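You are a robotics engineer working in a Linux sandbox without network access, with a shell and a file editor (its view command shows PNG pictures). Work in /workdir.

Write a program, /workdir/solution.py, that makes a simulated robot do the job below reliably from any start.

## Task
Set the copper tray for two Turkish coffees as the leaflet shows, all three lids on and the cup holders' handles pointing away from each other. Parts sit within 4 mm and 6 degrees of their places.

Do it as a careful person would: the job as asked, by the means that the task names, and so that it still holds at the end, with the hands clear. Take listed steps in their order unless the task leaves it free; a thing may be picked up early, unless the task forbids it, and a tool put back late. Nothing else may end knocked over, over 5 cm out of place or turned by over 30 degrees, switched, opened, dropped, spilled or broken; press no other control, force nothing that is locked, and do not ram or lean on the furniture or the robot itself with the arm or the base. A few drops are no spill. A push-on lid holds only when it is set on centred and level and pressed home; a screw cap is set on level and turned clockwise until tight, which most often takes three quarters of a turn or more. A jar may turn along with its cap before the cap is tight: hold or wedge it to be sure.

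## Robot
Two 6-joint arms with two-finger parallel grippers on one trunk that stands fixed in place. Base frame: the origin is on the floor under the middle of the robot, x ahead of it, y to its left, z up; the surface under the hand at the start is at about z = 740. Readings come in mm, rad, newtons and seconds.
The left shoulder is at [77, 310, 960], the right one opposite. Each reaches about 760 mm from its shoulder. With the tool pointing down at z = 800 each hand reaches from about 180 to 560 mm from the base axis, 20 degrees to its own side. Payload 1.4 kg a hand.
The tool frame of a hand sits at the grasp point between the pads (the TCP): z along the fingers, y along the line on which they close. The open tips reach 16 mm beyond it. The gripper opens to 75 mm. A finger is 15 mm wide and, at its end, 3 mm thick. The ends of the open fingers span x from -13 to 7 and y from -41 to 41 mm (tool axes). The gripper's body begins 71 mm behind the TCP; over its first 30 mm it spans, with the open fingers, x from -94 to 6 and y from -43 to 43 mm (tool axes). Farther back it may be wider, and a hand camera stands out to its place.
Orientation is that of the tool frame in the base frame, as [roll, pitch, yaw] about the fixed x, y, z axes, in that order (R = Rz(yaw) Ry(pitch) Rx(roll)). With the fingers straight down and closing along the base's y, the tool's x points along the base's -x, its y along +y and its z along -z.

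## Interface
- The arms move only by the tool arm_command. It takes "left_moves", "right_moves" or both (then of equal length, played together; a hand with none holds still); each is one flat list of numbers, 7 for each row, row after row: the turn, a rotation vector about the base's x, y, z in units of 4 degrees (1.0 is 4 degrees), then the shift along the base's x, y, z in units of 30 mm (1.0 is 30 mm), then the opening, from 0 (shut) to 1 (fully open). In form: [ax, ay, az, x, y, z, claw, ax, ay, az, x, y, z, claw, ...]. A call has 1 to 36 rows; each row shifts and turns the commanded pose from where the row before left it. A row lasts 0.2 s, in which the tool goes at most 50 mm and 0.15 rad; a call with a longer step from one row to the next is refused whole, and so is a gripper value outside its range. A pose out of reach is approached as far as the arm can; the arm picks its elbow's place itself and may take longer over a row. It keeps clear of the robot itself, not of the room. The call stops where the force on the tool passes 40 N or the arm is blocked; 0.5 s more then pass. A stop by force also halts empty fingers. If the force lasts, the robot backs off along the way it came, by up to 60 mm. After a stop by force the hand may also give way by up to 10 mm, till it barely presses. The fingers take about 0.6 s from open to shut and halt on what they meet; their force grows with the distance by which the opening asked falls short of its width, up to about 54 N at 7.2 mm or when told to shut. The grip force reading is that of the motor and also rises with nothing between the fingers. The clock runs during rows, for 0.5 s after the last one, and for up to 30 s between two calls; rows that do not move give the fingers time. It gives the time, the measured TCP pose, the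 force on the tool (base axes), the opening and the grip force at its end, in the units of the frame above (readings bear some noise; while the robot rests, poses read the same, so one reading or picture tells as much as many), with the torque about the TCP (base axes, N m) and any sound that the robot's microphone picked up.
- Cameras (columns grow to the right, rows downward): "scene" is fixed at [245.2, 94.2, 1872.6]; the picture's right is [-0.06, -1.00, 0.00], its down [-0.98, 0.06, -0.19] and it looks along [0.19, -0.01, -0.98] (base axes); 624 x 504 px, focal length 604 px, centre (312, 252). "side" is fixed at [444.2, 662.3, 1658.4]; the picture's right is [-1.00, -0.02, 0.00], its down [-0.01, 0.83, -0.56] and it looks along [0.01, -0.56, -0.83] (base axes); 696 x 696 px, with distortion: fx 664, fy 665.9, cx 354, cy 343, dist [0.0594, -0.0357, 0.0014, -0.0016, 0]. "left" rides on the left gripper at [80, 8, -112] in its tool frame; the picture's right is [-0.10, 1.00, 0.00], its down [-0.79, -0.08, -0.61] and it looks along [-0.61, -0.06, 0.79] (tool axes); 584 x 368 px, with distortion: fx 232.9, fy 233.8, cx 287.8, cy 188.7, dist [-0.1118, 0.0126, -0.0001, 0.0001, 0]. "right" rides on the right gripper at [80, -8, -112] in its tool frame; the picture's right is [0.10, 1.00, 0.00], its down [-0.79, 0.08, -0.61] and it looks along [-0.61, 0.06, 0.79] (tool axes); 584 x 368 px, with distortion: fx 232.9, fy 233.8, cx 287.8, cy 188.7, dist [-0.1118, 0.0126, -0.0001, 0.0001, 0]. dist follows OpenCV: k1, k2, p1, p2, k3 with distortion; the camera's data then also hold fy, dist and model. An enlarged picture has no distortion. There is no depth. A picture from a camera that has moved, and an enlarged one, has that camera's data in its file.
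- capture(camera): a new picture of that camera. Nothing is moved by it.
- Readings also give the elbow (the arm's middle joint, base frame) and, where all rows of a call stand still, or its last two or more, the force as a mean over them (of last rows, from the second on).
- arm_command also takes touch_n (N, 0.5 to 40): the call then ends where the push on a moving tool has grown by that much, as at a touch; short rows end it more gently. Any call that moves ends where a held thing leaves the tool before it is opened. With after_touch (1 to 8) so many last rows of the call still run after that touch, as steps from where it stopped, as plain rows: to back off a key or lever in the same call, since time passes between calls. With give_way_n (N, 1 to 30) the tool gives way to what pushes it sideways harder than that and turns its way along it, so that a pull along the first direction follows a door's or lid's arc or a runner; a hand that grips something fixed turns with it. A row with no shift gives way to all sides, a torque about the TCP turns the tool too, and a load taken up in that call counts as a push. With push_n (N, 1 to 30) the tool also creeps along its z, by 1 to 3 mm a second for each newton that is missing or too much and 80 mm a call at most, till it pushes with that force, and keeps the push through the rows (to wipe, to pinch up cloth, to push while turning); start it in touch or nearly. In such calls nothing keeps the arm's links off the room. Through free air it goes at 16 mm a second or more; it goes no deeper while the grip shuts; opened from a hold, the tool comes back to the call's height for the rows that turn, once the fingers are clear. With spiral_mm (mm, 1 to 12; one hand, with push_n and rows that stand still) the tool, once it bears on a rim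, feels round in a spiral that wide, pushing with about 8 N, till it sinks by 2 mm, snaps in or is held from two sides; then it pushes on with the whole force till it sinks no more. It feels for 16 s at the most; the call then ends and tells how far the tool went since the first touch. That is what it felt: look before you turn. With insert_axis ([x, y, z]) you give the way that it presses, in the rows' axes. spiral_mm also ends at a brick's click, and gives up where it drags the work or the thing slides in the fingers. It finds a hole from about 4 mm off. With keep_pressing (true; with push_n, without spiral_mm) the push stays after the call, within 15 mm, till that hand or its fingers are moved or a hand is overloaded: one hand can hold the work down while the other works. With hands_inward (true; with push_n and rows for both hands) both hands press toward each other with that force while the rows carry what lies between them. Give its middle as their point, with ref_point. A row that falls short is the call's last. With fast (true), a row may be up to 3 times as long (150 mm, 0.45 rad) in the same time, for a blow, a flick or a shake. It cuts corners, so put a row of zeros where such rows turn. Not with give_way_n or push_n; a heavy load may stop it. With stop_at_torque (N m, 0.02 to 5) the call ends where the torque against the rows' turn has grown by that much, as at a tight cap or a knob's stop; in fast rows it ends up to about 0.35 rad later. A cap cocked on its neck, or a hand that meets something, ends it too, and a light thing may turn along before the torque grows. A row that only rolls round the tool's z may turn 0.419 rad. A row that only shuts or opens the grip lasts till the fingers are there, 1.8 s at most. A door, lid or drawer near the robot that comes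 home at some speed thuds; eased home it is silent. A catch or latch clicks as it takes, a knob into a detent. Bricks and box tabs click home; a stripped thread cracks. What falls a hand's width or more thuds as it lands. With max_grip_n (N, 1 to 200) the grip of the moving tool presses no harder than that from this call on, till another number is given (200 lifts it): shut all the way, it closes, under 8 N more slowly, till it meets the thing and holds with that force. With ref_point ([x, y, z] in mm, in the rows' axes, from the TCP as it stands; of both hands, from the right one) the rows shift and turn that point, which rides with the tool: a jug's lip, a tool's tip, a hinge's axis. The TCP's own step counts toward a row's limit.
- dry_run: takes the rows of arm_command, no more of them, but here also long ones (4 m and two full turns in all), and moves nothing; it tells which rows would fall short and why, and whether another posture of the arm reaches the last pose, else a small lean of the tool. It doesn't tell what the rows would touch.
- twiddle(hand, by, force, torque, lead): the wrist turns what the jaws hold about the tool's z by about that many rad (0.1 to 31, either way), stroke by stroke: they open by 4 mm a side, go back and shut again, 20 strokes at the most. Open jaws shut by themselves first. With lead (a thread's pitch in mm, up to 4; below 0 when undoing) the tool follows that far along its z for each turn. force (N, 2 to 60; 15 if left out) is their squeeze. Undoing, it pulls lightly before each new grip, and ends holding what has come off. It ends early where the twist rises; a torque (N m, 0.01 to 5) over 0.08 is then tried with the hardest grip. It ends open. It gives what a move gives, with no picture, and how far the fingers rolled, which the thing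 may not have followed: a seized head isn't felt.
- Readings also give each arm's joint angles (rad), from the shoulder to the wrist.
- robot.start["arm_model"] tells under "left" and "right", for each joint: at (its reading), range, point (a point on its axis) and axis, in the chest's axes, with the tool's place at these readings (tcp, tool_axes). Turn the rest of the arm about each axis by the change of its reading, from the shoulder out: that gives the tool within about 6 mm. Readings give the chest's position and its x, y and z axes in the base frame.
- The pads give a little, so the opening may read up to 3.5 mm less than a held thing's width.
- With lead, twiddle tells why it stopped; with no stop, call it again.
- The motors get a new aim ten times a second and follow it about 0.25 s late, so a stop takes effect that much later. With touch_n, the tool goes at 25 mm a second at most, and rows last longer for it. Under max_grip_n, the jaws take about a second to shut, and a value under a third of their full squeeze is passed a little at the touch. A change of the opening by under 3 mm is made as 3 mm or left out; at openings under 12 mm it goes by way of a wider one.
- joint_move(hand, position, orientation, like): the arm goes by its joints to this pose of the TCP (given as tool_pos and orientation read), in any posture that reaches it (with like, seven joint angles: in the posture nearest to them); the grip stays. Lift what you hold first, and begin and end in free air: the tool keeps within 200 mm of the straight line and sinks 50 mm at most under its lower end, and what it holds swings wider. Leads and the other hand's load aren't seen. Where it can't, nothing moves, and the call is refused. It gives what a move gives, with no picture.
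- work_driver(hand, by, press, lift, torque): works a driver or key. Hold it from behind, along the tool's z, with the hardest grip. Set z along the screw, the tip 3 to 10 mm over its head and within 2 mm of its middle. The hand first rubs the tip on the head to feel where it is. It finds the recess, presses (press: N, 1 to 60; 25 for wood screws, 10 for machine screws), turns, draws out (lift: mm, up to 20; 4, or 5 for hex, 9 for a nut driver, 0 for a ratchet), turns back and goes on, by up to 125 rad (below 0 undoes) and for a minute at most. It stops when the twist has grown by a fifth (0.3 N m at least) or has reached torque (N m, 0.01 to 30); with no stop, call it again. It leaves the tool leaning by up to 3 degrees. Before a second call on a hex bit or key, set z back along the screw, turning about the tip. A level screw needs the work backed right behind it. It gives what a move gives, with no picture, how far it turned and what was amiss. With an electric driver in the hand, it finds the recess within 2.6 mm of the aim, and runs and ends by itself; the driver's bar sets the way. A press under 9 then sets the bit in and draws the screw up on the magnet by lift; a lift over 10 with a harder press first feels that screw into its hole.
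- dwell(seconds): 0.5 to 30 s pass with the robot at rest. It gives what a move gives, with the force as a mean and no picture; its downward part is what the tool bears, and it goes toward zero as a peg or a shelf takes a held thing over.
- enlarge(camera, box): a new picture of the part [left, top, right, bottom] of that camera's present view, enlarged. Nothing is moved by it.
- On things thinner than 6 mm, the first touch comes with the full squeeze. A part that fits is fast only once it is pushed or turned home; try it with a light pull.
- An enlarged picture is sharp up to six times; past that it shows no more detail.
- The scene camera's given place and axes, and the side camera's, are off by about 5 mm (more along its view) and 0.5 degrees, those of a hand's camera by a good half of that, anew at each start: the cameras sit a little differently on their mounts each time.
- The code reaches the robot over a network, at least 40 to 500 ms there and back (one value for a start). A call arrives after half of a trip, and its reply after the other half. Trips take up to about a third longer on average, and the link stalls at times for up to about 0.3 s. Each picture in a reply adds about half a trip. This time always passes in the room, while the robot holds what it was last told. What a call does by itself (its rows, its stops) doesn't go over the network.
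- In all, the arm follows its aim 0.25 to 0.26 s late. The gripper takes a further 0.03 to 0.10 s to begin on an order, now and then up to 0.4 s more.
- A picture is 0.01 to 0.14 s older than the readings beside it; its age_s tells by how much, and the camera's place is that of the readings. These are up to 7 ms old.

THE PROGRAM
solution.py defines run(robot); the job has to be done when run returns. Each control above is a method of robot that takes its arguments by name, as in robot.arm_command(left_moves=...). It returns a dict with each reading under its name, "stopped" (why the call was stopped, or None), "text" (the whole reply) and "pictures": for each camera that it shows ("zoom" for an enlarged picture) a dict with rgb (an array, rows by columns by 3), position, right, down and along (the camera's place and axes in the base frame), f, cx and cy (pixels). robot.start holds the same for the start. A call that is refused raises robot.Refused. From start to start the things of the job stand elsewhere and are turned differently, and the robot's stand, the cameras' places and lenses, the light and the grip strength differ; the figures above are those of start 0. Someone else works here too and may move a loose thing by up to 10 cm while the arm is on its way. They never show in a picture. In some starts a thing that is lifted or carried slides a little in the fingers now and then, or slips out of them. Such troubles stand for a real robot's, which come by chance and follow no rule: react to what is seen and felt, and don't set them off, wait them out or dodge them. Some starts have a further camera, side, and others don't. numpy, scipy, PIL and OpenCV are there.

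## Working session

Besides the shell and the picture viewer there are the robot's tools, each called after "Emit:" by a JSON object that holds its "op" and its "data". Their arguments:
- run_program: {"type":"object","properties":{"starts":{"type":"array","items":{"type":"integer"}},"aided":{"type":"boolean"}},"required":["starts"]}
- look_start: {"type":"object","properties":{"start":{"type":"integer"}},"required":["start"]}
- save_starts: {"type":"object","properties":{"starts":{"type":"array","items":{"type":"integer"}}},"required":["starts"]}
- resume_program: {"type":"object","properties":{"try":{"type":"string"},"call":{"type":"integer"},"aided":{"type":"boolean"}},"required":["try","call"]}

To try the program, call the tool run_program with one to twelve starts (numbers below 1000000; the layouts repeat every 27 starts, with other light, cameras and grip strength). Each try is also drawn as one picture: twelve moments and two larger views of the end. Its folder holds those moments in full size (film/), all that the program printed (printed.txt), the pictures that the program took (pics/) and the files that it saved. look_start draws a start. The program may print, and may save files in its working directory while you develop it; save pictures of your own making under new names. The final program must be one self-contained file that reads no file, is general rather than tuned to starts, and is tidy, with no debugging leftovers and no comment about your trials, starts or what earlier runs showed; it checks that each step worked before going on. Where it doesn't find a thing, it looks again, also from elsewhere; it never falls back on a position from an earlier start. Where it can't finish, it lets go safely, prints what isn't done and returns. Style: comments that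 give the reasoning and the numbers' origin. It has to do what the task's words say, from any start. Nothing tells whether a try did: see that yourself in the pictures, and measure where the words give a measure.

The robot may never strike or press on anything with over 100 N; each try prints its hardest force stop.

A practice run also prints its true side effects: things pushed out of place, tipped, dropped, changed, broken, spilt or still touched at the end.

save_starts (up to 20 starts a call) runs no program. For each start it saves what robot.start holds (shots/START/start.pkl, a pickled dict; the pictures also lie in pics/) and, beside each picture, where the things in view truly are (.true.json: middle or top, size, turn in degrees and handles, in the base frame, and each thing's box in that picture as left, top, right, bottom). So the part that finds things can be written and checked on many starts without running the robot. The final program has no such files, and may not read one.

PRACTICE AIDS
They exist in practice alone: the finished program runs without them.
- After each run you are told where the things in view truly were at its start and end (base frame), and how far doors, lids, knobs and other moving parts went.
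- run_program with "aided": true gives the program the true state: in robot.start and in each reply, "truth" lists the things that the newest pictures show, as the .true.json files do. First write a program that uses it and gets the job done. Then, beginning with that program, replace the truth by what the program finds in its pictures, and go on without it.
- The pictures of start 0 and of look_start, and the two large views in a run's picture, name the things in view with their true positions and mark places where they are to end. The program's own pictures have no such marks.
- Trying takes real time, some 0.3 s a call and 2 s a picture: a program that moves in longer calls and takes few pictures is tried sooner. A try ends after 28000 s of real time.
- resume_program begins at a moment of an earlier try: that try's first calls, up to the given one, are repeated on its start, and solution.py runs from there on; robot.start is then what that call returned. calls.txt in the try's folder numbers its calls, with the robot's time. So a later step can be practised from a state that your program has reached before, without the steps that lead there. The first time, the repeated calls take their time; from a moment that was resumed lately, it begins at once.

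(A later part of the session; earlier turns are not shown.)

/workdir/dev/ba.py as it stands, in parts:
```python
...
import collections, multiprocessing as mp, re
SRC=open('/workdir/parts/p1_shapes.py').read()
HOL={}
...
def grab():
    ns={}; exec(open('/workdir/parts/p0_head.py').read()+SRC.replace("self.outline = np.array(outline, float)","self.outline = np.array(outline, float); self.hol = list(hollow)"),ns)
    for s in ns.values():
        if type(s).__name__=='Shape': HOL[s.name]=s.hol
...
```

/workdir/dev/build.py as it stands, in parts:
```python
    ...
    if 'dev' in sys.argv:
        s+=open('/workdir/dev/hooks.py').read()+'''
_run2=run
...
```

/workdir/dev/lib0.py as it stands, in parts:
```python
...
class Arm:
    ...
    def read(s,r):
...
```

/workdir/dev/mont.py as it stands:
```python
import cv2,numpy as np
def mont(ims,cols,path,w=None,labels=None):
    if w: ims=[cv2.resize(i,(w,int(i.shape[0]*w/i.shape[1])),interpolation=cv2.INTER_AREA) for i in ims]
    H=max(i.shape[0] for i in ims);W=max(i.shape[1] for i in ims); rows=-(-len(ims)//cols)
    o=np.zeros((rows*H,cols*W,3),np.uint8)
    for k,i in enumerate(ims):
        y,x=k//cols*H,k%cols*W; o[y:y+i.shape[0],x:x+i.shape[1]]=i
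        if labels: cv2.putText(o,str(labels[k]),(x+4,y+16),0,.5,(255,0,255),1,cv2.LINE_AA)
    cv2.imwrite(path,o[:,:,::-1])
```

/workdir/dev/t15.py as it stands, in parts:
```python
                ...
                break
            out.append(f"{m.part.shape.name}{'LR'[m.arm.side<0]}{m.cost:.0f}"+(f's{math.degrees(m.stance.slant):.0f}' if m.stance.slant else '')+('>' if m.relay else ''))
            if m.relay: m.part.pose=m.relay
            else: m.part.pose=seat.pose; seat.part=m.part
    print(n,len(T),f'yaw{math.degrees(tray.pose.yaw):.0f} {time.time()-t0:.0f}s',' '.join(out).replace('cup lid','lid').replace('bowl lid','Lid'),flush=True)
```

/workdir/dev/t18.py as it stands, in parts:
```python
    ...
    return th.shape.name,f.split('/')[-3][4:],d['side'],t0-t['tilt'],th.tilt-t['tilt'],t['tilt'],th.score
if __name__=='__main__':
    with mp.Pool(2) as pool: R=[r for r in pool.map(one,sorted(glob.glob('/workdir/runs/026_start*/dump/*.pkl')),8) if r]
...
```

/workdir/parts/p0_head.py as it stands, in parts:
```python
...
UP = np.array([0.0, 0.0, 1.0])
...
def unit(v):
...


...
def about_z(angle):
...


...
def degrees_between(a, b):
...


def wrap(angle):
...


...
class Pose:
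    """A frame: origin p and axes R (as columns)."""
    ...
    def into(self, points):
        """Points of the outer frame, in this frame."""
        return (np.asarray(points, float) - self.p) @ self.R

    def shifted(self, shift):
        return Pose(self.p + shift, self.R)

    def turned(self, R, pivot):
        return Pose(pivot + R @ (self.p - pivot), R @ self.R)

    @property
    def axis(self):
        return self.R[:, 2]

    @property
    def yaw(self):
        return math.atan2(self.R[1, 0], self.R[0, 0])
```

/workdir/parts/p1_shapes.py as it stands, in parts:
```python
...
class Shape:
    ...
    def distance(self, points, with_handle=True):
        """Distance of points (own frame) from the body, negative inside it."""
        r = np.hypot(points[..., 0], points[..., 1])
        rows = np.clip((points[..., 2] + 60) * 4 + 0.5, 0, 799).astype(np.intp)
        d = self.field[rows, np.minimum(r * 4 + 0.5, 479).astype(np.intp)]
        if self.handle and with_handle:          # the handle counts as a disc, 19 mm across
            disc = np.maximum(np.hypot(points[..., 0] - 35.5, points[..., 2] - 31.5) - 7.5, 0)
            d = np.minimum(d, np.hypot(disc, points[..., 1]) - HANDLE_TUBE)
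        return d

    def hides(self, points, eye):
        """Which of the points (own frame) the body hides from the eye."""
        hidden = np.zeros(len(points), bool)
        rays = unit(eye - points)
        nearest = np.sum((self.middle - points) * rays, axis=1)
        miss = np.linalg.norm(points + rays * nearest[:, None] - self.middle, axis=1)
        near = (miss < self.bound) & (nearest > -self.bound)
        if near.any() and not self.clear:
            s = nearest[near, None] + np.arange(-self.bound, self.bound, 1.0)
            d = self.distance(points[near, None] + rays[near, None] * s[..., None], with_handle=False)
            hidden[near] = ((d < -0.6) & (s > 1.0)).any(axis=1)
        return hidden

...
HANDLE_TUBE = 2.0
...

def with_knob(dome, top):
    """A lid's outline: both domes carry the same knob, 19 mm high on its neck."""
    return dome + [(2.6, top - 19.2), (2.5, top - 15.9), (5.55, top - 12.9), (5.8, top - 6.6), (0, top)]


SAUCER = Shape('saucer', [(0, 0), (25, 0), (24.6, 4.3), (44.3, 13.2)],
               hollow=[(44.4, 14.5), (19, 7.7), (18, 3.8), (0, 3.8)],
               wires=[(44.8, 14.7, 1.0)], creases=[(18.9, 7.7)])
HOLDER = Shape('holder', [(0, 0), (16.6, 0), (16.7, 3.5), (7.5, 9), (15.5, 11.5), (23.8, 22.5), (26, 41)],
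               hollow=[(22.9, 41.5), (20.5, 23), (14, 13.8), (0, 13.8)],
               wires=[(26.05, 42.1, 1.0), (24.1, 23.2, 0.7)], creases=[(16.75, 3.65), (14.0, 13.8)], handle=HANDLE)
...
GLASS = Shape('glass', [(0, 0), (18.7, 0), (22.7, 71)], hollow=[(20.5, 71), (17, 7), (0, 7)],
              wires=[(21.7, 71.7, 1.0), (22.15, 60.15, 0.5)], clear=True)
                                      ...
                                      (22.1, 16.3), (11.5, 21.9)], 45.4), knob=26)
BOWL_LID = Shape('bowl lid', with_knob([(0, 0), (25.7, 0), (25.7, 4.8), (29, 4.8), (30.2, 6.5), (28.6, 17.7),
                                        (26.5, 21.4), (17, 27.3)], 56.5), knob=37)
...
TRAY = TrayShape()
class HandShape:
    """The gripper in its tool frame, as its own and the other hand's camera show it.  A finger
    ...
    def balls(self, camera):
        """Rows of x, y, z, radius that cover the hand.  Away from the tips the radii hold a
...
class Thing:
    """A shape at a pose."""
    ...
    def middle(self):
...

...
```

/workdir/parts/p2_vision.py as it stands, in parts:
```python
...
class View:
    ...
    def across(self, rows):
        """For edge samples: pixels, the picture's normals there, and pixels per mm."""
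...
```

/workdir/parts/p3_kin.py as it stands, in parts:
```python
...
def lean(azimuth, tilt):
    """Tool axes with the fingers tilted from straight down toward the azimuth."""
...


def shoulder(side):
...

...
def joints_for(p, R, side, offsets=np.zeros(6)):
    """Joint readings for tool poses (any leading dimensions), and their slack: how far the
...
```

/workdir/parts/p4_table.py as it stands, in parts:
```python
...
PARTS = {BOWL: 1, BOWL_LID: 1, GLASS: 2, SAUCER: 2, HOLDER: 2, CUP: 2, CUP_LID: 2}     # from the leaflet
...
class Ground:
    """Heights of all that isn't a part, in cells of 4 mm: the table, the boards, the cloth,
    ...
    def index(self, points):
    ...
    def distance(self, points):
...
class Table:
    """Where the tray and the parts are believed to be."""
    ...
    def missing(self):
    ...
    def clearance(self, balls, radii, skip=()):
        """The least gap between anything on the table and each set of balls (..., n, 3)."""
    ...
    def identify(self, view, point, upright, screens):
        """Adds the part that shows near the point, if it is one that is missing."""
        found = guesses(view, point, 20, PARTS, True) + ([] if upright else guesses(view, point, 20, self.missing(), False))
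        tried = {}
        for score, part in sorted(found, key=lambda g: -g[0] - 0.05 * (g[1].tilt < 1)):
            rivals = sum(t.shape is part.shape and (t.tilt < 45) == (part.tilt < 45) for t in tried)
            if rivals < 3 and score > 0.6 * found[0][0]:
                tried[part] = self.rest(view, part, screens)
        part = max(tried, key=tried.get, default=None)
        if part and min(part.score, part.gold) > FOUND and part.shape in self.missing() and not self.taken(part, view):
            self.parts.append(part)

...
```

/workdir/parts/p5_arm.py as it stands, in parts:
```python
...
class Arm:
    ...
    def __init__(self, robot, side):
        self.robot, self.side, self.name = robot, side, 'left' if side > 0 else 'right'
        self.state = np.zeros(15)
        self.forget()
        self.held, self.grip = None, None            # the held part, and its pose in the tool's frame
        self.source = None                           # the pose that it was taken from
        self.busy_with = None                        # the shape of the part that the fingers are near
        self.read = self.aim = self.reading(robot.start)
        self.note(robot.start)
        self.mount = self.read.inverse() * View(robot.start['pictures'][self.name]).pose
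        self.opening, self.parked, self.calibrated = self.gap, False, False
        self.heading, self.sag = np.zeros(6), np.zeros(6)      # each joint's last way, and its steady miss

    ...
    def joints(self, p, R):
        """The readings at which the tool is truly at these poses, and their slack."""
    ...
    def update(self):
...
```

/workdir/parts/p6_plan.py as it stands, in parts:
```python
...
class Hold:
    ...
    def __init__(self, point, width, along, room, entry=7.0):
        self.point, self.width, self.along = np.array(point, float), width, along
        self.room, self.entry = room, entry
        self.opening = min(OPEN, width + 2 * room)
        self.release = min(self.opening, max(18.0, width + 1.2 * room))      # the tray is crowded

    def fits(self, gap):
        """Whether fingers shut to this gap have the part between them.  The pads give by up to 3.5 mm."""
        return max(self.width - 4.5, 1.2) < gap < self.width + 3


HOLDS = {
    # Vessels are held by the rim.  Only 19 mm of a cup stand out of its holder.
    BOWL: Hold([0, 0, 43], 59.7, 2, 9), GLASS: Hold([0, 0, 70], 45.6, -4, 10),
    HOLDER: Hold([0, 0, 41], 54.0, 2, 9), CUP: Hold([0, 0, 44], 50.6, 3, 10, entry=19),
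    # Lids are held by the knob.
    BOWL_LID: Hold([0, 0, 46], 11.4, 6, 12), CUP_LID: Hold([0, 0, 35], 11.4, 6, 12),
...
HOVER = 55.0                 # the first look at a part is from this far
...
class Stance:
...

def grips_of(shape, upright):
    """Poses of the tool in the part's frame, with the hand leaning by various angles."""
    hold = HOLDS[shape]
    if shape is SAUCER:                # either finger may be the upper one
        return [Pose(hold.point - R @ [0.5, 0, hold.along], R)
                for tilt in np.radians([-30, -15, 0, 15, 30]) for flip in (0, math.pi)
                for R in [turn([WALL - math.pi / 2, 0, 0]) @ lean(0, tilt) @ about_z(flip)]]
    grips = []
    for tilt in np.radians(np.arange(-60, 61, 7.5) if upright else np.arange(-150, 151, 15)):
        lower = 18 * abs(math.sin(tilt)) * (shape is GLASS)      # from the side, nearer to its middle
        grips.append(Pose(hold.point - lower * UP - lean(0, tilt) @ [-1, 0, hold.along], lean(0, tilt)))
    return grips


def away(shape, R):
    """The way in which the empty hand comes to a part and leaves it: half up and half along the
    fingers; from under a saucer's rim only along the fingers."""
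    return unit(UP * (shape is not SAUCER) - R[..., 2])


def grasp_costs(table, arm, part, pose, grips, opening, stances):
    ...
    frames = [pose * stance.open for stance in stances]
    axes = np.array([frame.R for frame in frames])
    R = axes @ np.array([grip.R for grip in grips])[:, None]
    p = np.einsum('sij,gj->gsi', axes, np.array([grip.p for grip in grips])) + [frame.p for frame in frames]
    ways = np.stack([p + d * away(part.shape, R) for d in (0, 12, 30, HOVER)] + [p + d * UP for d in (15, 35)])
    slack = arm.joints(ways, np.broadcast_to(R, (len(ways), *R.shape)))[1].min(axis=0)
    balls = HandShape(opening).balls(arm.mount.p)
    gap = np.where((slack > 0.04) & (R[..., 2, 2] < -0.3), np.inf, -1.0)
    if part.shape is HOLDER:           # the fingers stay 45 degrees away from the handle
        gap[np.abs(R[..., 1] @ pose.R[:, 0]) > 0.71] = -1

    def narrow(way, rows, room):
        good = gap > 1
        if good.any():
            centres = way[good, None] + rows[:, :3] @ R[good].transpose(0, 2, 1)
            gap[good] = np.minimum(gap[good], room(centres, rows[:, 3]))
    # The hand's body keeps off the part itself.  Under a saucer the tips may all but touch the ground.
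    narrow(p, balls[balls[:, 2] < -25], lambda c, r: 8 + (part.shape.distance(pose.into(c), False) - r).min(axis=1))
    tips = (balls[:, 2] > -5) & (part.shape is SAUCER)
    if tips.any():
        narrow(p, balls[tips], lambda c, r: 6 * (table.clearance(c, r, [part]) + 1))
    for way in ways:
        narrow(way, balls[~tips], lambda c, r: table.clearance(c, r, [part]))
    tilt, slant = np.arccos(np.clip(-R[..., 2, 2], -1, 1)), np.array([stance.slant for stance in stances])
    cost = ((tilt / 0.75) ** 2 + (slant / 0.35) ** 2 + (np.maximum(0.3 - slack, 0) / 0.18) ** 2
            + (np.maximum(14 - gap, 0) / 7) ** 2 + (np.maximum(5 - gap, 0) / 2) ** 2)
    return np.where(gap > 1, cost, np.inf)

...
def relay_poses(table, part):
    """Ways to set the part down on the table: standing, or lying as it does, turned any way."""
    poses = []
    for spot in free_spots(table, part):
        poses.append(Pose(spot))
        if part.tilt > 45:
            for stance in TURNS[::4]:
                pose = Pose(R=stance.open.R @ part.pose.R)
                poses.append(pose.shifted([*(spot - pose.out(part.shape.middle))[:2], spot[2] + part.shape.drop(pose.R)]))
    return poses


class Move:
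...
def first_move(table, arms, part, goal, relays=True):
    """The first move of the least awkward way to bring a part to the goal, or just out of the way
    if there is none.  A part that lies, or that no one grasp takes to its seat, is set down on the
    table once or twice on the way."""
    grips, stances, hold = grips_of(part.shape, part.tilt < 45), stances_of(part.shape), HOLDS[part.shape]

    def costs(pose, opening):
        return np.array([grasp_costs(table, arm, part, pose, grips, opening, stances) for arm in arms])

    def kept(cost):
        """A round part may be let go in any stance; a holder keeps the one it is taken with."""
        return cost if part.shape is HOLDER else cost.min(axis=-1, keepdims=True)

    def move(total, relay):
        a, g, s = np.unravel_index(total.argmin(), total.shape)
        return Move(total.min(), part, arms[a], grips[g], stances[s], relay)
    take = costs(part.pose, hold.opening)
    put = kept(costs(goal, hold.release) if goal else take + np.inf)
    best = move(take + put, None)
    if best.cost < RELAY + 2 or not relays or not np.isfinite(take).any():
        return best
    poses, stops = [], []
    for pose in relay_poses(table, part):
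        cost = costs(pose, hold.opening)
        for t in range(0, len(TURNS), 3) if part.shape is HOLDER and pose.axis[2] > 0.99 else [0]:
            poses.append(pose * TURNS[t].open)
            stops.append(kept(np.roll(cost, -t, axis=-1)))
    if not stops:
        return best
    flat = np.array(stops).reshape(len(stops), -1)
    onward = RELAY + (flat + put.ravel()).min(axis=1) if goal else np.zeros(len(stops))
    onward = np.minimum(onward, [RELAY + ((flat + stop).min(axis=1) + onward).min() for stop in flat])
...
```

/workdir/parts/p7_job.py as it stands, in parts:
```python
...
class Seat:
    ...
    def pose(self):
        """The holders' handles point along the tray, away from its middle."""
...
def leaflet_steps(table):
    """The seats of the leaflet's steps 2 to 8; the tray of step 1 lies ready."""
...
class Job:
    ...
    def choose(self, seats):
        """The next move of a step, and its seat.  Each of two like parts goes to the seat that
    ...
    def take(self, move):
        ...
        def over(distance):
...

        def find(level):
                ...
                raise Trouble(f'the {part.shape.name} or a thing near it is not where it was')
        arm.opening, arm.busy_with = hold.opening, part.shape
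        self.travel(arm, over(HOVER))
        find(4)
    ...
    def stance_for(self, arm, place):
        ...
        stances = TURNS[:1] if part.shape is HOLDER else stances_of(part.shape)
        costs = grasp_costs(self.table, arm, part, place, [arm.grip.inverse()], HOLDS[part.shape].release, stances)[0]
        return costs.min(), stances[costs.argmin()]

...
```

Emit:
{"op": "run_program", "data": {"starts": [0,1,9,15,20,23,26]}}

```text
start 0: the program ran to its end; ended at 41 s after 27 calls; force stops 0; side effects: none; picture: runs/028_start0/film.png
truly, at the start (base frame, mm): copper coffee tray middle [455.0, 69.0, 747.0], turned -179.0 degrees; metal saucer middle [441.0, 249.0, 756.0], turned -80.0 degrees; cup holder middle [423.0, 426.0, 769.0], turned 4.0 degrees; porcelain cup middle [550.0, 300.0, 770.0], turned -90.0 degrees; small cup lid middle [583.0, 441.0, 770.0], turned 106.0 degrees; small water glass middle [675.0, 380.0, 784.0], turned -8.0 degrees; metal saucer middle [403.0, -143.0, 756.0], turned 60.0 degrees; cup holder middle [445.0, -317.0, 769.0], turned -20.0 degrees; porcelain cup middle [535.0, -188.0, 770.0], turned 24.0 degrees; small cup lid middle [543.0, -266.0, 770.0], turned -88.0 degrees; small water glass middle [649.0, -373.0, 760.0], turned -178.0 degrees; footed sweet bowl middle [643.0, 305.0, 770.0], turned -90.0 degrees; large sweet lid middle [632.0, -158.0, 776.0], turned -88.0 degrees; sweets board middle [536.0, -211.0, 744.0], turned -88.0 degrees; cup board middle [545.0, 355.0, 744.0], turned -90.0 degrees
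truly, at the end (base frame, mm): copper coffee tray middle [455.0, 69.0, 747.0], turned -179.0 degrees; metal saucer middle [441.0, 249.0, 756.0], turned -80.0 degrees; cup holder middle [423.0, 426.0, 769.0], turned 4.0 degrees; porcelain cup middle [550.0, 300.0, 770.0], turned -90.0 degrees; small cup lid middle [583.0, 441.0, 770.0], turned 106.0 degrees; small water glass middle [675.0, 380.0, 784.0], turned -8.0 degrees; metal saucer middle [403.0, -143.0, 756.0], turned 60.0 degrees; cup holder middle [445.0, -317.0, 769.0], turned -20.0 degrees; porcelain cup middle [535.0, -188.0, 770.0], turned 24.0 degrees; small cup lid middle [543.0, -266.0, 770.0], turned -88.0 degrees; small water glass middle [649.0, -373.0, 760.0], turned -178.0 degrees; footed sweet bowl middle [643.0, 305.0, 770.0], turned -90.0 degrees; large sweet lid middle [632.0, -158.0, 776.0], turned -88.0 degrees
    if SURVEY_ONLY: raise SystemError
SystemError

start 1: the program ran to its end; ended at 39 s after 26 calls; force stops 0; side effects: none; picture: runs/028_start1/film.png
truly, at the start (base frame, mm): copper coffee tray middle [496.0, 87.0, 747.0], turned 12.0 degrees; metal saucer middle [448.0, 319.0, 756.0], turned -88.0 degrees; cup holder middle [404.0, 504.0, 759.0], turned 175.0 degrees; porcelain cup middle [557.0, 325.0, 770.0], turned -177.0 degrees; small cup lid middle [535.0, 393.0, 770.0], turned -171.0 degrees; small water glass middle [660.0, 403.0, 784.0], turned 14.0 degrees; metal saucer middle [404.0, -139.0, 756.0], turned 46.0 degrees; cup holder middle [402.0, -286.0, 769.0], turned 152.0 degrees; porcelain cup middle [550.0, -170.0, 770.0], turned -90.0 degrees; small cup lid middle [553.0, -270.0, 770.0], turned -173.0 degrees; small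 water glass middle [664.0, -320.0, 784.0], turned -163.0 degrees; footed sweet bowl middle [634.0, 320.0, 770.0], turned -88.0 degrees; large sweet lid middle [625.0, -94.0, 772.0], turned -74.0 degrees; cup board middle [535.0, 367.0, 744.0], turned -88.0 degrees; sweets board middle [545.0, -225.0, 744.0], turned -90.0 degrees
truly, at the end (base frame, mm): copper coffee tray middle [496.0, 87.0, 747.0], turned 12.0 degrees; metal saucer middle [448.0, 319.0, 756.0], turned -88.0 degrees; cup holder middle [404.0, 504.0, 759.0], turned 175.0 degrees; porcelain cup middle [557.0, 325.0, 770.0], turned -177.0 degrees; small cup lid middle [535.0, 393.0, 770.0], turned -171.0 degrees; small water glass middle [660.0, 403.0, 784.0], turned 14.0 degrees; metal saucer middle [404.0, -139.0, 756.0], turned 46.0 degrees; cup holder middle [402.0, -286.0, 769.0], turned 152.0 degrees; porcelain cup middle [550.0, -170.0, 770.0], turned -90.0 degrees; small cup lid middle [553.0, -270.0, 770.0], turned -173.0 degrees; small water glass middle [664.0, -320.0, 784.0], turned -163.0 degrees; footed sweet bowl middle [634.0, 320.0, 770.0], turned -88.0 degrees; large sweet lid middle [625.0, -94.0, 772.0], turned -74.0 degrees
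    if SURVEY_ONLY: raise SystemError
SystemError

start 9: the program ran to its end; ended at 48 s after 27 calls; force stops 0; side effects: none; picture: runs/028_start9/film.png
truly, at the start (base frame, mm): copper coffee tray middle [501.0, 87.0, 747.0], turned 4.0 degrees; metal saucer middle [409.0, 300.0, 756.0], turned -150.0 degrees; cup holder middle [339.0, 451.0, 761.0], turned 175.0 degrees; porcelain cup middle [566.0, 266.0, 770.0], turned 142.0 degrees; small cup lid middle [551.0, 377.0, 770.0], turned 82.0 degrees; small water glass middle [655.0, 385.0, 784.0], turned 150.0 degrees; metal saucer middle [328.0, -169.0, 748.0], turned 29.0 degrees; cup holder middle [396.0, -300.0, 769.0], turned -40.0 degrees; porcelain cup middle [550.0, -170.0, 770.0], turned -90.0 degrees; small cup lid middle [611.0, -287.0, 770.0], turned 85.0 degrees; small water glass middle [748.0, -314.0, 761.0], turned -90.0 degrees; footed sweet bowl middle [643.0, 305.0, 770.0], turned -90.0 degrees; large sweet lid middle [654.0, -91.0, 772.0], turned -6.0 degrees; cup board middle [545.0, 355.0, 744.0], turned -90.0 degrees; sweets board middle [545.0, -225.0, 744.0], turned -90.0 degrees
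truly, at the end (base frame, mm): copper coffee tray middle [501.0, 87.0, 747.0], turned 4.0 degrees; metal saucer middle [409.0, 300.0, 756.0], turned -150.0 degrees; cup holder middle [339.0, 451.0, 761.0], turned 175.0 degrees; porcelain cup middle [566.0, 266.0, 770.0], turned 142.0 degrees; small cup lid middle [551.0, 377.0, 770.0], turned 82.0 degrees; small water glass middle [655.0, 385.0, 784.0], turned 150.0 degrees; metal saucer middle [328.0, -169.0, 748.0], turned 29.0 degrees; cup holder middle [396.0, -300.0, 769.0], turned -40.0 degrees; porcelain cup middle [550.0, -170.0, 770.0], turned -90.0 degrees; small cup lid middle [611.0, -287.0, 770.0], turned 85.0 degrees; small water glass middle [748.0, -314.0, 761.0], turned -90.0 degrees; footed sweet bowl middle [643.0, 305.0, 770.0], turned -90.0 degrees; large sweet lid middle [654.0, -91.0, 772.0], turned -6.0 degrees
    if SURVEY_ONLY: raise SystemError
SystemError

start 15: the program ran to its end; ended at 34 s after 26 calls; force stops 0; side effects: none; picture: runs/028_start15/film.png
truly, at the start (base frame, mm): copper coffee tray middle [522.0, 17.0, 747.0], turned -91.0 degrees; metal saucer middle [430.0, 309.0, 756.0], turned 19.0 degrees; cup holder middle [467.0, 473.0, 761.0], turned -34.0 degrees; porcelain cup middle [542.0, 241.0, 770.0], turned -90.0 degrees; small cup lid middle [545.0, 311.0, 770.0], turned -10.0 degrees; small water glass middle [624.0, 339.0, 784.0], turned -166.0 degrees; metal saucer middle [397.0, -233.0, 755.0], turned 171.0 degrees; cup holder middle [430.0, -347.0, 769.0], turned -118.0 degrees; porcelain cup middle [548.0, -243.0, 770.0], turned -24.0 degrees; small cup lid middle [546.0, -359.0, 770.0], turned 73.0 degrees; small water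 glass middle [711.0, -445.0, 760.0], turned -158.0 degrees; footed sweet bowl middle [635.0, 246.0, 770.0], turned -90.0 degrees; large sweet lid middle [641.0, -198.0, 776.0], turned 43.0 degrees; sweets board middle [545.0, -275.0, 744.0], turned -90.0 degrees; cup board middle [537.0, 296.0, 744.0], turned -90.0 degrees; teal t-shirt middle [666.0, 561.0, 771.0], its own corners (two of the hem, then the upper outer ends) [[700.0, 533.0, 742.0], [642.0, 544.0, 741.0], [580.0, 529.0, 741.0], [714.0, 598.0, 741.0]], the middle of its top edge [609.0, 576.0, 762.0], 20% lying open
truly, at the end (base frame, mm): copper coffee tray middle [522.0, 17.0, 747.0], turned -91.0 degrees; metal saucer middle [430.0, 309.0, 756.0], turned 19.0 degrees; cup holder middle [467.0, 473.0, 761.0], turned -34.0 degrees; porcelain cup middle [542.0, 241.0, 770.0], turned -90.0 degrees; small cup lid middle [545.0, 311.0, 770.0], turned -10.0 degrees; small water glass middle [624.0, 339.0, 784.0], turned -166.0 degrees; metal saucer middle [397.0, -233.0, 755.0], turned 171.0 degrees; cup holder middle [430.0, -347.0, 769.0], turned -118.0 degrees; porcelain cup middle [548.0, -243.0, 770.0], turned -24.0 degrees; small cup lid middle [546.0, -359.0, 770.0], turned 73.0 degrees; small water glass middle [711.0, -445.0, 760.0], turned -158.0 degrees; footed sweet bowl middle [635.0, 246.0, 770.0], turned -90.0 degrees; large sweet lid middle [641.0, -198.0, 776.0], turned 43.0 degrees
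    if SURVEY_ONLY: raise SystemError
SystemError

start 20: the program ran to its end; ended at 3 s after 9 calls; force stops 0; side effects: none; picture: runs/028_start20/film.png
truly, at the start (base frame, mm): copper coffee tray middle [526.0, 67.0, 747.0], turned -89.0 degrees; metal saucer middle [457.0, 310.0, 756.0], turned -90.0 degrees; cup holder middle [415.0, 533.0, 761.0], turned -172.0 degrees; porcelain cup middle [550.0, 300.0, 770.0], turned -90.0 degrees; small cup lid middle [570.0, 441.0, 770.0], turned -180.0 degrees; small water glass middle [669.0, 394.0, 784.0], turned -104.0 degrees; metal saucer middle [397.0, -154.0, 755.0], turned -4.0 degrees; cup holder middle [378.0, -303.0, 763.0], turned 125.0 degrees; porcelain cup middle [544.0, -200.0, 770.0], turned 91.0 degrees; small cup lid middle [587.0, -349.0, 767.0], turned 169.0 degrees; small water glass middle [733.0, -375.0, 760.0], turned -137.0 degrees; footed sweet bowl middle [643.0, 305.0, 770.0], turned -90.0 degrees; large sweet lid middle [626.0, -181.0, 776.0], turned 61.0 degrees; cup board middle [545.0, 355.0, 744.0], turned -90.0 degrees; sweets board middle [545.0, -225.0, 744.0], turned -90.0 degrees
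truly, at the end (base frame, mm): copper coffee tray middle [526.0, 67.0, 747.0], turned -89.0 degrees; metal saucer middle [457.0, 310.0, 756.0], turned -90.0 degrees; cup holder middle [415.0, 533.0, 761.0], turned -172.0 degrees; porcelain cup middle [550.0, 300.0, 770.0], turned -90.0 degrees; small cup lid middle [570.0, 441.0, 770.0], turned -180.0 degrees; small water glass middle [669.0, 394.0, 784.0], turned -104.0 degrees; metal saucer middle [397.0, -154.0, 755.0], turned -4.0 degrees; cup holder middle [378.0, -303.0, 763.0], turned 125.0 degrees; porcelain cup middle [544.0, -200.0, 770.0], turned 91.0 degrees; small cup lid middle [587.0, -349.0, 767.0], turned 169.0 degrees; small water glass middle [733.0, -375.0, 760.0], turned -137.0 degrees; footed sweet bowl middle [643.0, 305.0, 770.0], turned -90.0 degrees; large sweet lid middle [626.0, -181.0, 776.0], turned 61.0 degrees; cup board middle [545.0, 355.0, 744.0], turned -90.0 degrees; sweets board middle [545.0, -225.0, 744.0], turned -90.0 degrees
Trouble: 1.0013333333333332 is not a number from 0 to 1
Trouble: 1.0013333333333332 is not a number from 0 to 1
Trouble: 1.0013333333333332 is not a number from 0 to 1
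Trouble: 1.0013333333333332 is not a number from 0 to 1
Trouble: 1.0013333333333332 is not a number from 0 to 1
Trouble: 1.0013333333333332 is not a number from 0 to 1
Trouble: 1.0013333333333332 is not a number from 0 to 1
Not done: 
real time 0.4740290641784668

start 23: the program ran to its end; ended at 45 s after 23 calls; force stops 0; side effects: none; picture: runs/028_start23/film.png
truly, at the start (base frame, mm): copper coffee tray middle [505.0, 65.0, 747.0], turned -90.0 degrees; metal saucer middle [410.0, 309.0, 756.0], turned -171.0 degrees; cup holder middle [412.0, 449.0, 769.0], turned 121.0 degrees; porcelain cup middle [535.0, 269.0, 770.0], turned 21.0 degrees; small cup lid middle [542.0, 408.0, 770.0], turned 2.0 degrees; small water glass middle [617.0, 423.0, 784.0], turned -84.0 degrees; metal saucer middle [457.0, -180.0, 756.0], turned -90.0 degrees; cup holder middle [285.0, -148.0, 761.0], turned 76.0 degrees; porcelain cup middle [656.0, -35.0, 762.0], turned -2.0 degrees; small cup lid middle [527.0, -296.0, 770.0], turned -2.0 degrees; small water glass middle [678.0, -387.0, 760.0], turned -4.0 degrees; footed sweet bowl middle [628.0, 318.0, 770.0], turned -84.0 degrees; large sweet lid middle [637.0, -203.0, 776.0], turned -143.0 degrees; cup board middle [525.0, 357.0, 744.0], turned -84.0 degrees; sweets board middle [545.0, -225.0, 744.0], turned -90.0 degrees
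truly, at the end (base frame, mm): copper coffee tray middle [505.0, 65.0, 747.0], turned -90.0 degrees; metal saucer middle [410.0, 309.0, 756.0], turned -171.0 degrees; cup holder middle [412.0, 449.0, 769.0], turned 121.0 degrees; porcelain cup middle [535.0, 269.0, 770.0], turned 21.0 degrees; small cup lid middle [542.0, 408.0, 770.0], turned 2.0 degrees; small water glass middle [617.0, 423.0, 784.0], turned -84.0 degrees; metal saucer middle [457.0, -180.0, 756.0], turned -90.0 degrees; cup holder middle [285.0, -148.0, 761.0], turned 76.0 degrees; porcelain cup middle [656.0, -35.0, 762.0], turned -2.0 degrees; small cup lid middle [527.0, -296.0, 770.0], turned -2.0 degrees; small water glass middle [678.0, -387.0, 760.0], turned -4.0 degrees; footed sweet bowl middle [628.0, 318.0, 770.0], turned -84.0 degrees; large sweet lid middle [637.0, -203.0, 776.0], turned -143.0 degrees
    if SURVEY_ONLY: raise SystemError
SystemError

start 26: the program ran to its end; ended at 38 s after 25 calls; force stops 0; side effects: none; picture: runs/028_start26/film.png
truly, at the start (base frame, mm): copper coffee tray middle [513.0, -40.0, 747.0], turned 12.0 degrees; metal saucer middle [432.0, 219.0, 756.0], turned -90.0 degrees; cup holder middle [452.0, 455.0, 761.0], turned -150.0 degrees; porcelain cup middle [524.0, 209.0, 770.0], turned -90.0 degrees; small cup lid middle [543.0, 340.0, 770.0], turned 147.0 degrees; small water glass middle [644.0, 352.0, 784.0], turned -176.0 degrees; metal saucer middle [410.0, -254.0, 756.0], turned 10.0 degrees; cup holder middle [429.0, -429.0, 769.0], turned 71.0 degrees; porcelain cup middle [532.0, -267.0, 770.0], turned -86.0 degrees; small cup lid middle [533.0, -339.0, 770.0], turned 179.0 degrees; small water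 glass middle [643.0, -483.0, 760.0], turned -167.0 degrees; footed sweet bowl middle [621.0, 232.0, 770.0], turned -11.0 degrees; large sweet lid middle [625.0, -265.0, 776.0], turned -86.0 degrees; sweets board middle [531.0, -322.0, 744.0], turned -86.0 degrees; cup board middle [520.0, 264.0, 744.0], turned -90.0 degrees; teal t-shirt middle [666.0, 511.0, 771.0], its own corners (two of the hem, then the upper outer ends) [[700.0, 483.0, 742.0], [642.0, 494.0, 741.0], [580.0, 479.0, 741.0], [714.0, 548.0, 741.0]], the middle of its top edge [609.0, 526.0, 762.0], 20% lying open
truly, at the end (base frame, mm): copper coffee tray middle [513.0, -40.0, 747.0], turned 12.0 degrees; metal saucer middle [432.0, 219.0, 756.0], turned -90.0 degrees; cup holder middle [452.0, 455.0, 761.0], turned -150.0 degrees; porcelain cup middle [524.0, 209.0, 770.0], turned -90.0 degrees; small cup lid middle [543.0, 340.0, 770.0], turned 147.0 degrees; small water glass middle [644.0, 352.0, 784.0], turned -176.0 degrees; metal saucer middle [410.0, -254.0, 756.0], turned 10.0 degrees; cup holder middle [429.0, -429.0, 769.0], turned 71.0 degrees; porcelain cup middle [532.0, -267.0, 770.0], turned -86.0 degrees; small cup lid middle [533.0, -339.0, 770.0], turned 179.0 degrees; small water glass middle [643.0, -483.0, 760.0], turned -167.0 degrees; footed sweet bowl middle [621.0, 232.0, 770.0], turned -11.0 degrees; large sweet lid middle [625.0, -265.0, 776.0], turned -86.0 degrees
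    if SURVEY_ONLY: raise SystemError
SystemError
```

```bash
cd /workdir; sed -i 's/self.opening, self.parked, self.calibrated = self.gap, False, False/self.opening, self.parked, self.calibrated = OPEN, False, False/' parts/p5_arm.py; mkdir -p tables; for s in 0 1 9 15 23 26; do cp runs/028_start$s/table.pkl tables/$s.pkl; done
cat > dev/tab.py <<'EOF'
from core import *
SH={s.name:s for s in list(PARTS)+[TRAY]}
class R0:
    def __init__(s,start): s.start=start
def load(n,seed=None):
    d=pickle.load(open(f'/workdir/tables/{n}.pkl','rb'))
    g=Ground.__new__(Ground); g.__dict__.update(d['ground'])
    g.aside=np.array([cv2.distanceTransform(np.uint8(g.heights<z),cv2.DIST_L2,3).clip(0,99) for z in g.levels])*g.cell-g.cell/2
    T=[]
    for name,(p,R),flat in d['things']:
        t=Thing(SH[name],Pose(p,R)); t.flat=flat; T.append(t)
    job=Job(R0(d['start'])); job.table=Table(g,T[0]); job.table.parts=T[1:]; job.steps=leaflet_steps(job.table)
    if seed is not None:
        rng=np.random.default_rng(seed)
        for a in job.arms: a.state[:6]=rng.normal(0,math.radians(1.5),6); a.state[6:9]=rng.normal(0,[6,6,2])
    return job
if __name__=='__main__':
  for n in sys.argv[1:]:
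    job=load(n)
    for t in job.table.parts:
        if t.tilt>30:
            a=job.arms[int(t.middle[1]<0)]; r=(t.middle-shoulder(a.side))[:2]
            print(n,t.shape.name,t.middle,'axis',t.pose.axis,f'r {np.linalg.norm(r):.0f} axis-vs-radial {math.degrees(wrap(math.atan2(t.pose.axis[1],t.pose.axis[0])-math.atan2(r[1],r[0]))):.0f}','handle',t.pose.R[:,0] if t.shape is HOLDER else '', 'ground',job.table.ground.heights[job.table.ground.index(t.middle)],job.table.ground.level_for[job.table.ground.index(t.middle)])
    print(n,'missing',[s.name for s in job.table.missing()])
EOF
cd dev; python tab.py 0 1 9 15 23 26; python - <<'EOF'
from core import *
# least lean needed vs radius, at height 762, for wrist twist 0 / 90
for r in (560,590,620,650,670,690,710):
    out=[]
    for tw in (0,45,90,135,180):
        best=None
        for t in np.arange(0,90,1):
            R=lean(0,math.radians(t))@about_z(math.radians(tw)); p=np.array([60+r,-300,762.])
            if joints_for(p,R,-1)[1]>0.04: best=t;break
        out.append(best)
    print(r,out)
EOF
```

```text
0 glass [ 649.8  -364.7   761.02] axis [ 0.03 -1.    0.04] r 593 axis-vs-radial -82 handle  ground 740.0 57.3
0 missing []
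1 holder [416.12 497.45 766.38] axis [0.01 0.96 0.29] r 407 axis-vs-radial 60 handle [-0.95  0.1  -0.29] ground 740.0 22.92
1 missing []
9 glass [ 742.   -318.4   760.97] axis [0.99 0.11 0.05] r 682 axis-vs-radial 8 handle  ground 740.0 53.48
9 missing []
15 glass [ 707.13 -449.37  760.86] axis [ 0.32 -0.94  0.05] r 664 axis-vs-radial -58 handle  ground 740.0 67.7488
15 missing []
23 glass [ 674.74 -380.57  760.91] axis [-0.12 -0.99  0.05] r 620 axis-vs-radial -90 handle  ground 740.0 53.48
23 missing []
26 glass [ 638.44 -474.87  761.  ] axis [ 0.25 -0.97  0.05] r 604 axis-vs-radial -59 handle  ground 740.0 57.3
26 missing []
560 [np.int64(19), np.int64(16), np.int64(9), None, None]
590 [np.int64(26), np.int64(23), np.int64(16), None, None]
620 [np.int64(33), np.int64(30), np.int64(23), None, None]
650 [np.int64(41), np.int64(38), np.int64(31), None, None]
670 [np.int64(46), np.int64(44), np.int64(37), None, None]
690 [np.int64(52), np.int64(50), np.int64(43), None, None]
710 [np.int64(59), np.int64(57), np.int64(51), None, None]
```

```bash
cd /workdir; cat > dev/ed.py <<'EOF'
def sub(path, old, new, count=1):
    path='/workdir/'+({'0':'parts/p0_head.py','1':'parts/p1_shapes.py','2':'parts/p2_vision.py','3':'parts/p3_kin.py','4':'parts/p4_table.py','5':'parts/p5_arm.py','6':'parts/p6_plan.py','7':'parts/p7_job.py','H':'dev/hooks.py'}.get(str(path),path))
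    s=open(path).read()
    assert s.count(old)>=1, (path, old)
    assert count!=1 or s.count(old)==1, ('many', old)
    open(path,'w').write(s.replace(old,new))
EOF
cd dev; python - <<'EOF'
from ed import sub
sub(1,'''        d = self.field[rows, np.minimum(r * 4 + 0.5, 479).astype(np.intp)]
        if self.handle and with_handle:          # the handle counts as a disc, 19 mm across
            disc = np.maximum(np.hypot(points[..., 0] - 35.5, points[..., 2] - 31.5) - 7.5, 0)
            d = np.minimum(d, np.hypot(disc, points[..., 1]) - HANDLE_TUBE)
        return d
''','''        d = self.field[rows, np.minimum(r * 4 + 0.5, 479).astype(np.intp)]
        return np.minimum(d, handle_distance(points)) if self.handle and with_handle else d
''')
sub(1,'''def with_knob(''','''def handle_distance(points):
    """Distance from a holder's handle, which counts as a disc 19 mm across."""
    disc = np.maximum(np.hypot(points[..., 0] - 35.5, points[..., 2] - 31.5) - 7.5, 0)
    return np.hypot(disc, points[..., 1]) - HANDLE_TUBE


def with_knob(''')
sub(1,'''    def hides(self, points, eye):
        return self.shape.hides(self.pose''','''    @property
    def lying(self):
        return self.tilt > 45

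    def hides(self, points, eye):
        return self.shape.hides(self.pose''')
sub(6,'''        self.release = min(self.opening, max(18.0, width + 1.2 * room))      # the tray is crowded
''','''        self.narrow = min(self.opening, max(18.0, width + 1.2 * room))       # where there is little room
''')
sub(6,'''The pads give by up to 3.5 mm."""
        return max(self.width - 4.5, 1.2) < gap < self.width + 3''','''The pads give by up to
        3.5 mm, and a vessel is up to 3 mm narrower below its rim."""
        return max(self.width - 6.5, 1.2) < gap < self.width + 3''')
sub(6,'''def grips_of(shape, upright):
    """Poses of the tool in the part's frame, with the hand leaning by various angles."""
    hold = HOLDS[shape]
''','''def opening_for(shape, pose):
    """Beside a lying part, a leaning hand's lower finger is soon down on the table."""
    return HOLDS[shape].opening if pose.axis[2] > 0.7 else HOLDS[shape].narrow


def grips_of(shape, upright):
    """Poses of the tool in the part's frame, with the hand leaning by various angles.  The tips
    reach only 7 mm past the axis of a lying part."""
    hold = HOLDS[shape]
    along = hold.along if upright else HandShape.tip - 7
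''')
sub(6,"lean(0, tilt) @ [-1, 0, hold.along], lean(0, tilt)))","lean(0, tilt) @ [-1, 0, along], lean(0, tilt)))")
sub(6,"np.arange(-150, 151, 15)","np.arange(-160, 161, 10)")
sub(6,'''    return unit(UP * (shape is not SAUCER) - R[..., 2])''','''    up = UP - R[..., 2:, 1] * R[..., 1]            # as far as that isn't toward a finger
    return unit(up * (shape is not SAUCER) - R[..., 2])''')
sub(6,'''    if part.shape is HOLDER:           # the fingers stay 45 degrees away from the handle
        gap[np.abs(R[..., 1] @ pose.R[:, 0]) > 0.71] = -1
''','''    if part.shape is HOLDER:           # the pads shut at least 30 degrees away from the handle
        gap[np.abs(R[..., 1] @ pose.R[:, 0]) > 0.88] = -1
''')
sub(6,'''    # The hand's body keeps off the part itself.  Under a saucer the tips may all but touch the ground.
''','''    # The hand's body keeps off the part itself.  At a saucer or a lying part the tips may all but touch the ground.
''')
sub(6,'''    tips = (balls[:, 2] > -5) & (part.shape is SAUCER)
''','''    for way in ways[:2] if part.shape is HOLDER else []:
        narrow(way, balls[balls[:, 2] > -35], lambda c, r: handle_distance(pose.into(c)).min(axis=1) - 3)
    tips = (balls[:, 2] > -5) & (part.shape is SAUCER or pose.axis[2] < 0.7)
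''')
sub(6,"        if part.tilt > 45:\n","        if part.lying:\n")
sub(6,"grips_of(part.shape, part.tilt < 45)","grips_of(part.shape, not part.lying)")
sub(6,"take = costs(part.pose, hold.opening)","take = costs(part.pose, opening_for(part.shape, part.pose))")
sub(6,"cost = costs(pose, hold.opening)","cost = costs(pose, opening_for(part.shape, pose))")
sub(6,"hold.release","hold.narrow")
sub(7,"].release","].narrow",0)
sub(7,"arm.opening, arm.busy_with = hold.opening, part.shape","arm.opening, arm.busy_with = opening_for(part.shape, part.pose), part.shape")
sub(4,"(t.tilt < 45) == (part.tilt < 45)","t.lying == part.lying")
EOF
cat > t20.py <<'EOF'
from tab import *
for n in sys.argv[1:]:
  for seed in (None,1,2,3):
    job=load(n,seed); out=[]; t0=time.time()
    for step in job.steps:
        for _ in range(8):
            seats=[s for s in step if not s.part]
            if not seats: break
            try: m,seat=job.choose(seats)
            except Trouble as e:
                out.append(f'!{e}')
                for s in seats: s.part=Thing(s.shape,s.pose); job.table.parts.append(s.part)
                break
            T=m.part.pose*m.stance.open*m.grip
            out.append(f"{m.part.shape.name}{'LR'[m.arm.side<0]}{m.cost:.0f}"+(f's{math.degrees(m.stance.slant):.0f}' if m.stance.slant else '')+(f'(lean{degrees_between(T.axis,-UP):.0f} roll{math.degrees(math.asin(T.R[2,1])):.0f})' if m.part.lying else '')+(('_>' if m.relay.axis[2]<.7 else '>') if m.relay else ''))
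            if m.relay: m.part.pose=m.relay
            else: m.part.pose=seat.pose; seat.part=m.part
    print(n,seed,f'{time.time()-t0:.0f}s',' '.join(out).replace('cup lid','lid').replace('bowl lid','Lid'),flush=True)
EOF
python t20.py 0 1 9 > /tmp/a.txt & python t20.py 15 23 26 > /tmp/b.txt; wait; cat /tmp/a.txt /tmp/b.txt
```

```text
0 None 8s bowlL1 LidR1 glassL2 glassR10(lean20 roll-20)_> glassR2(lean47 roll0) saucerR4s15 saucerR5s15 holderR0 holderL0 cupL2 cupR2 lidR0 lidL1
0 1 8s bowlL1 LidR1 glassL2 glassR10(lean20 roll-20)_> glassR2(lean47 roll0) saucerR4s15 saucerR5s15 holderR0 holderL0 cupR2 cupL2 lidR0 lidL1
0 2 7s bowlL1 LidR1 glassL2 glassR10(lean20 roll-20)_> glassR2(lean47 roll0) saucerR4s15 saucerR5s15 holderR0 holderL0 cupR2 cupL2 lidR0 lidL1
0 3 7s bowlL2 LidR1 glassL2 glassR10(lean20 roll-20)_> glassR2(lean47 roll0) saucerR4s15 saucerR5s15 holderR0 holderL1 cupR2 cupL2 lidR0 lidL1
1 None 7s bowlL1 LidR1 glassL2 glassR2 saucerL4s15 saucerL5s15 holderR0 holderL16(lean28 roll-21)_> holderL6(lean38 roll21) cupR2 cupL3 lidR0 lidL1
1 1 7s bowlL1 LidR1 glassR2 glassL2 saucerL4s15 saucerL5s15 holderR0 holderL16(lean28 roll-21)_> holderL6(lean38 roll21) cupR2 cupL3 lidR0 lidL2
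1 2 7s bowlL1 LidR1 glassL2 glassR2 saucerL4s15 saucerL5s15 holderR0 holderL16(lean35 roll-21)_> holderL6(lean38 roll21) cupR2 cupL3 lidR0 lidL2
1 3 7s bowlL1 LidR2 glassR2 glassL2 saucerL4s15 saucerL5s15 holderR0 holderL16(lean35 roll-21)_> holderL6(lean38 roll21) cupR2 cupL3 lidR0 lidL2
9 None 5s bowlL1 LidR2 glassL1 !no grasp takes the glass to its place saucerL5s22 saucerL5s15 holderR0 holderL3 cupR1 cupL3 lidR1 lidL1
9 1 5s bowlL1 LidR2 glassL2 !no grasp takes the glass to its place saucerL5s22 saucerL6s15 holderR0 holderL4 cupR2 cupL3 lidR1 lidL1
9 2 5s bowlL1 LidR2 glassL2 !no grasp takes the glass to its place saucerL5s22 saucerL6s15 holderR0 holderL3 cupR2 cupL3 lidR1 lidL1
9 3 5s bowlL1 LidR2 glassL2 !no grasp takes the glass to its place saucerL5s22 saucerL6s15 holderL0 holderL6 cupR2 cupL3 lidR1 lidL2
15 None 6s bowlL1 LidR1 glassL1 !no grasp takes the glass to its place saucerL4s8 saucerR5s15 holderR0 holderL0 cupL1 cupR1 lidL0 lidR0
15 1 5s bowlL1 LidR1 glassL1 !no grasp takes the glass to its place saucerL4s8 saucerR5s15 holderR0 holderL0 cupR1 cupL1 lidR0 lidL0
15 2 5s bowlL1 LidR1 glassL1 !no grasp takes the glass to its place saucerL4s8 saucerR5s15 holderR0 holderL0 cupR1 cupL1 lidR0 lidL0
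15 3 5s bowlL1 LidR1 glassL1 !no grasp takes the glass to its place saucerL4s8 saucerR5s15 holderR0 holderL0 cupR1 cupL1 lidR0 lidL0
23 None 6s bowlL1 LidR2 glassL1 !no grasp takes the glass to its place saucerR4s15 saucerL5s22 holderR0 holderL0 cupL1 cupR4 lidL0 lidR0
23 1 6s bowlL1 LidR2 glassL1 !no grasp takes the glass to its place saucerR4s15 saucerL5s22 holderR0 holderL0 cupL1 cupR4 lidL0 lidR0
23 2 5s bowlL1 LidR2 glassL1 !no grasp takes the glass to its place saucerR4s15 saucerL5s22 holderR0 holderL0 cupL1 cupR4 lidL0 lidR0
23 3 6s bowlL1 LidR2 glassL1 !no grasp takes the glass to its place saucerR4s15 saucerL5s22 holderL0 holderR0 cupL1 cupR4 lidL0 lidR0
26 None 7s bowlL1 LidR1 glassL1 glassR11(lean30 roll20)_> glassL2(lean37 roll-0) saucerL4s15 saucerL5s15 holderL1 holderR2 cupR1 cupL4 lidL1 lidR2
26 1 7s bowlL1 LidR1 glassL1 glassR11(lean30 roll20)_> glassL2(lean37 roll-0) saucerL4s15 saucerL5s15 holderL1 holderR2 cupL2 cupR3 lidL1 lidR2
26 2 7s bowlL1 LidR1 glassL1 glassR11(lean30 roll20)_> glassL2(lean37 roll-0) saucerL4s15 saucerL5s15 holderL1 holderR2 cupL2 cupR3 lidL1 lidR2
26 3 7s bowlL1 LidR1 glassL2 glassR11(lean30 roll20)_> glassL2(lean37 roll-0) saucerL4s15 saucerL5s15 holderL1 holderR2 cupL2 cupR3 lidL1 lidR2
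```

```bash
cd /workdir/dev; cat > t21.py <<'EOF'
from tab import *
for n in sys.argv[1:]:
    job=load(n); part=[p for p in job.table.parts if p.lying][0]; arm=job.arms[1]; table=job.table
    rows=[]
    balls=HandShape(opening_for(GLASS,part.pose)).balls(arm.mount.p); tips=balls[:,2]>-5
    for g,tl in zip(grips_of(GLASS,False),np.arange(-160,161,10)):
        for a in range(0,360,5):
            T=part.pose*Pose(R=about_z(math.radians(a)))*g
            if T.R[2,2]>-0.1: continue
            ways=[T.p+d*away(GLASS,T.R) for d in (0,12,30,HOVER)]+[T.p+d*UP for d in (15,35)]
            sl=[arm.joints(w,T.R)[1] for w in ways]
            if min(sl)<-0.05: continue
            c=T.out(balls[:,:3])
            tip=table.clearance(c[tips],balls[tips,3],[part]); body=table.clearance(c[~tips],balls[~tips,3],[part])
            b=balls[:,2]<-25; own=(GLASS.distance(part.pose.into(c[b]),False)-balls[b,3]).min()
            rows.append((min(tip+1,body,own+8,100*min(sl)),tl,degrees_between(T.axis,-UP),math.degrees(math.asin(T.R[2,1])),min(sl),sl[0],tip,body,own))
    print(n,'q tilt lean roll slack slack0 tip body own')
    for r in sorted(rows,reverse=True)[:10]: print('  ',np.array(r))
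EOF
python t21.py 9 15 23
```

```text
9 q tilt lean roll slack slack0 tip body own
   [ -2.57 140.    54.33 -15.06   0.03   0.03   3.13  -2.57  11.36]
   [ -2.97 140.    53.46 -10.07  -0.01  -0.01   5.56  -2.97  11.36]
   [ -3.78 140.    55.51 -20.06   0.06   0.06   0.84  -3.78  11.36]
   [ -4.98 140.    56.99 -25.05   0.08   0.08  -1.29  -4.98  11.36]
   [ -6.08 140.    58.75 -30.04   0.09   0.09  -3.23  -6.08  11.36]
   [ -7.27 140.    60.75 -35.03   0.1    0.1   -4.99  -7.27  11.36]
   [ -8.62 140.    62.97 -40.02   0.1    0.1   -6.54  -8.62  11.36]
   [-14.3  150.    70.09 -40.02   0.4    0.4   -6.06 -14.3    8.61]
   [-15.5  150.    68.46 -35.03   0.4    0.4   -4.49 -15.5    8.61]
   [-16.65 150.    67.01 -30.04   0.41   0.41  -2.72 -16.65   8.61]
15 q tilt lean roll slack slack0 tip body own
   [   1.18 -110.     33.6   -24.91    0.03    0.03    0.18    5.56   14.61]
   [ -0.45 130.    48.71  24.91   0.16   0.18  -1.45  12.18  14.61]
   [  -0.85 -110.     37.33  -29.9     0.03    0.04   -1.85    0.33   14.61]
   [  -1.18 -100.     32.54  -29.9    -0.01    0.     -1.56   12.61   19.86]
   [ -2.31 120.    43.69  29.9    0.16   0.19  -3.31  11.55  17.61]
   [ -2.4  130.    51.02  29.9    0.37   0.37  -3.4    9.17  14.61]
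   [  -2.44 -100.     37.16  -34.89   -0.      0.01   -3.44    9.46   19.86]
   [ -3.7  110.    41.3   34.89   0.08   0.11  -4.7   10.54  20.5 ]
   [ -4.08 120.    46.95  34.89   0.37   0.37  -5.08   8.5   17.61]
   [  -4.13 -100.     41.86  -39.88    0.01    0.03   -5.13    6.4    19.86]
23 q tilt lean roll slack slack0 tip body own
   [  2.09 -90.    25.05 -24.88   0.2    0.24   1.09  19.83  22.16]
   [ 1.95 90.   25.05 24.88  0.16  0.22  0.95 20.54 22.11]
   [  1.51 -80.    25.78 -24.88   0.23   0.28   0.51  19.97  20.86]
   [   1.5  -100.     27.89  -24.88    0.08    0.12    0.5    15.92   19.86]
   [  0.89 100.    27.89  24.88   0.24   0.28  -0.11  18.94  22.36]
   [  0.57 -70.    29.8  -24.88   0.19   0.24  -0.43  18.24  18.65]
   [  0.11 110.    33.4   24.88   0.24   0.28  -0.89  16.98  20.5 ]
   [  0.01 -90.    30.02 -29.87   0.45   0.48  -0.99  16.46  22.16]
   [ -0.06 -60.    36.04 -24.88   0.03   0.1   -1.06  16.17  16.98]
   [-0.14 90.   30.02 29.87  0.43  0.46 -1.14 17.17 22.11]
```

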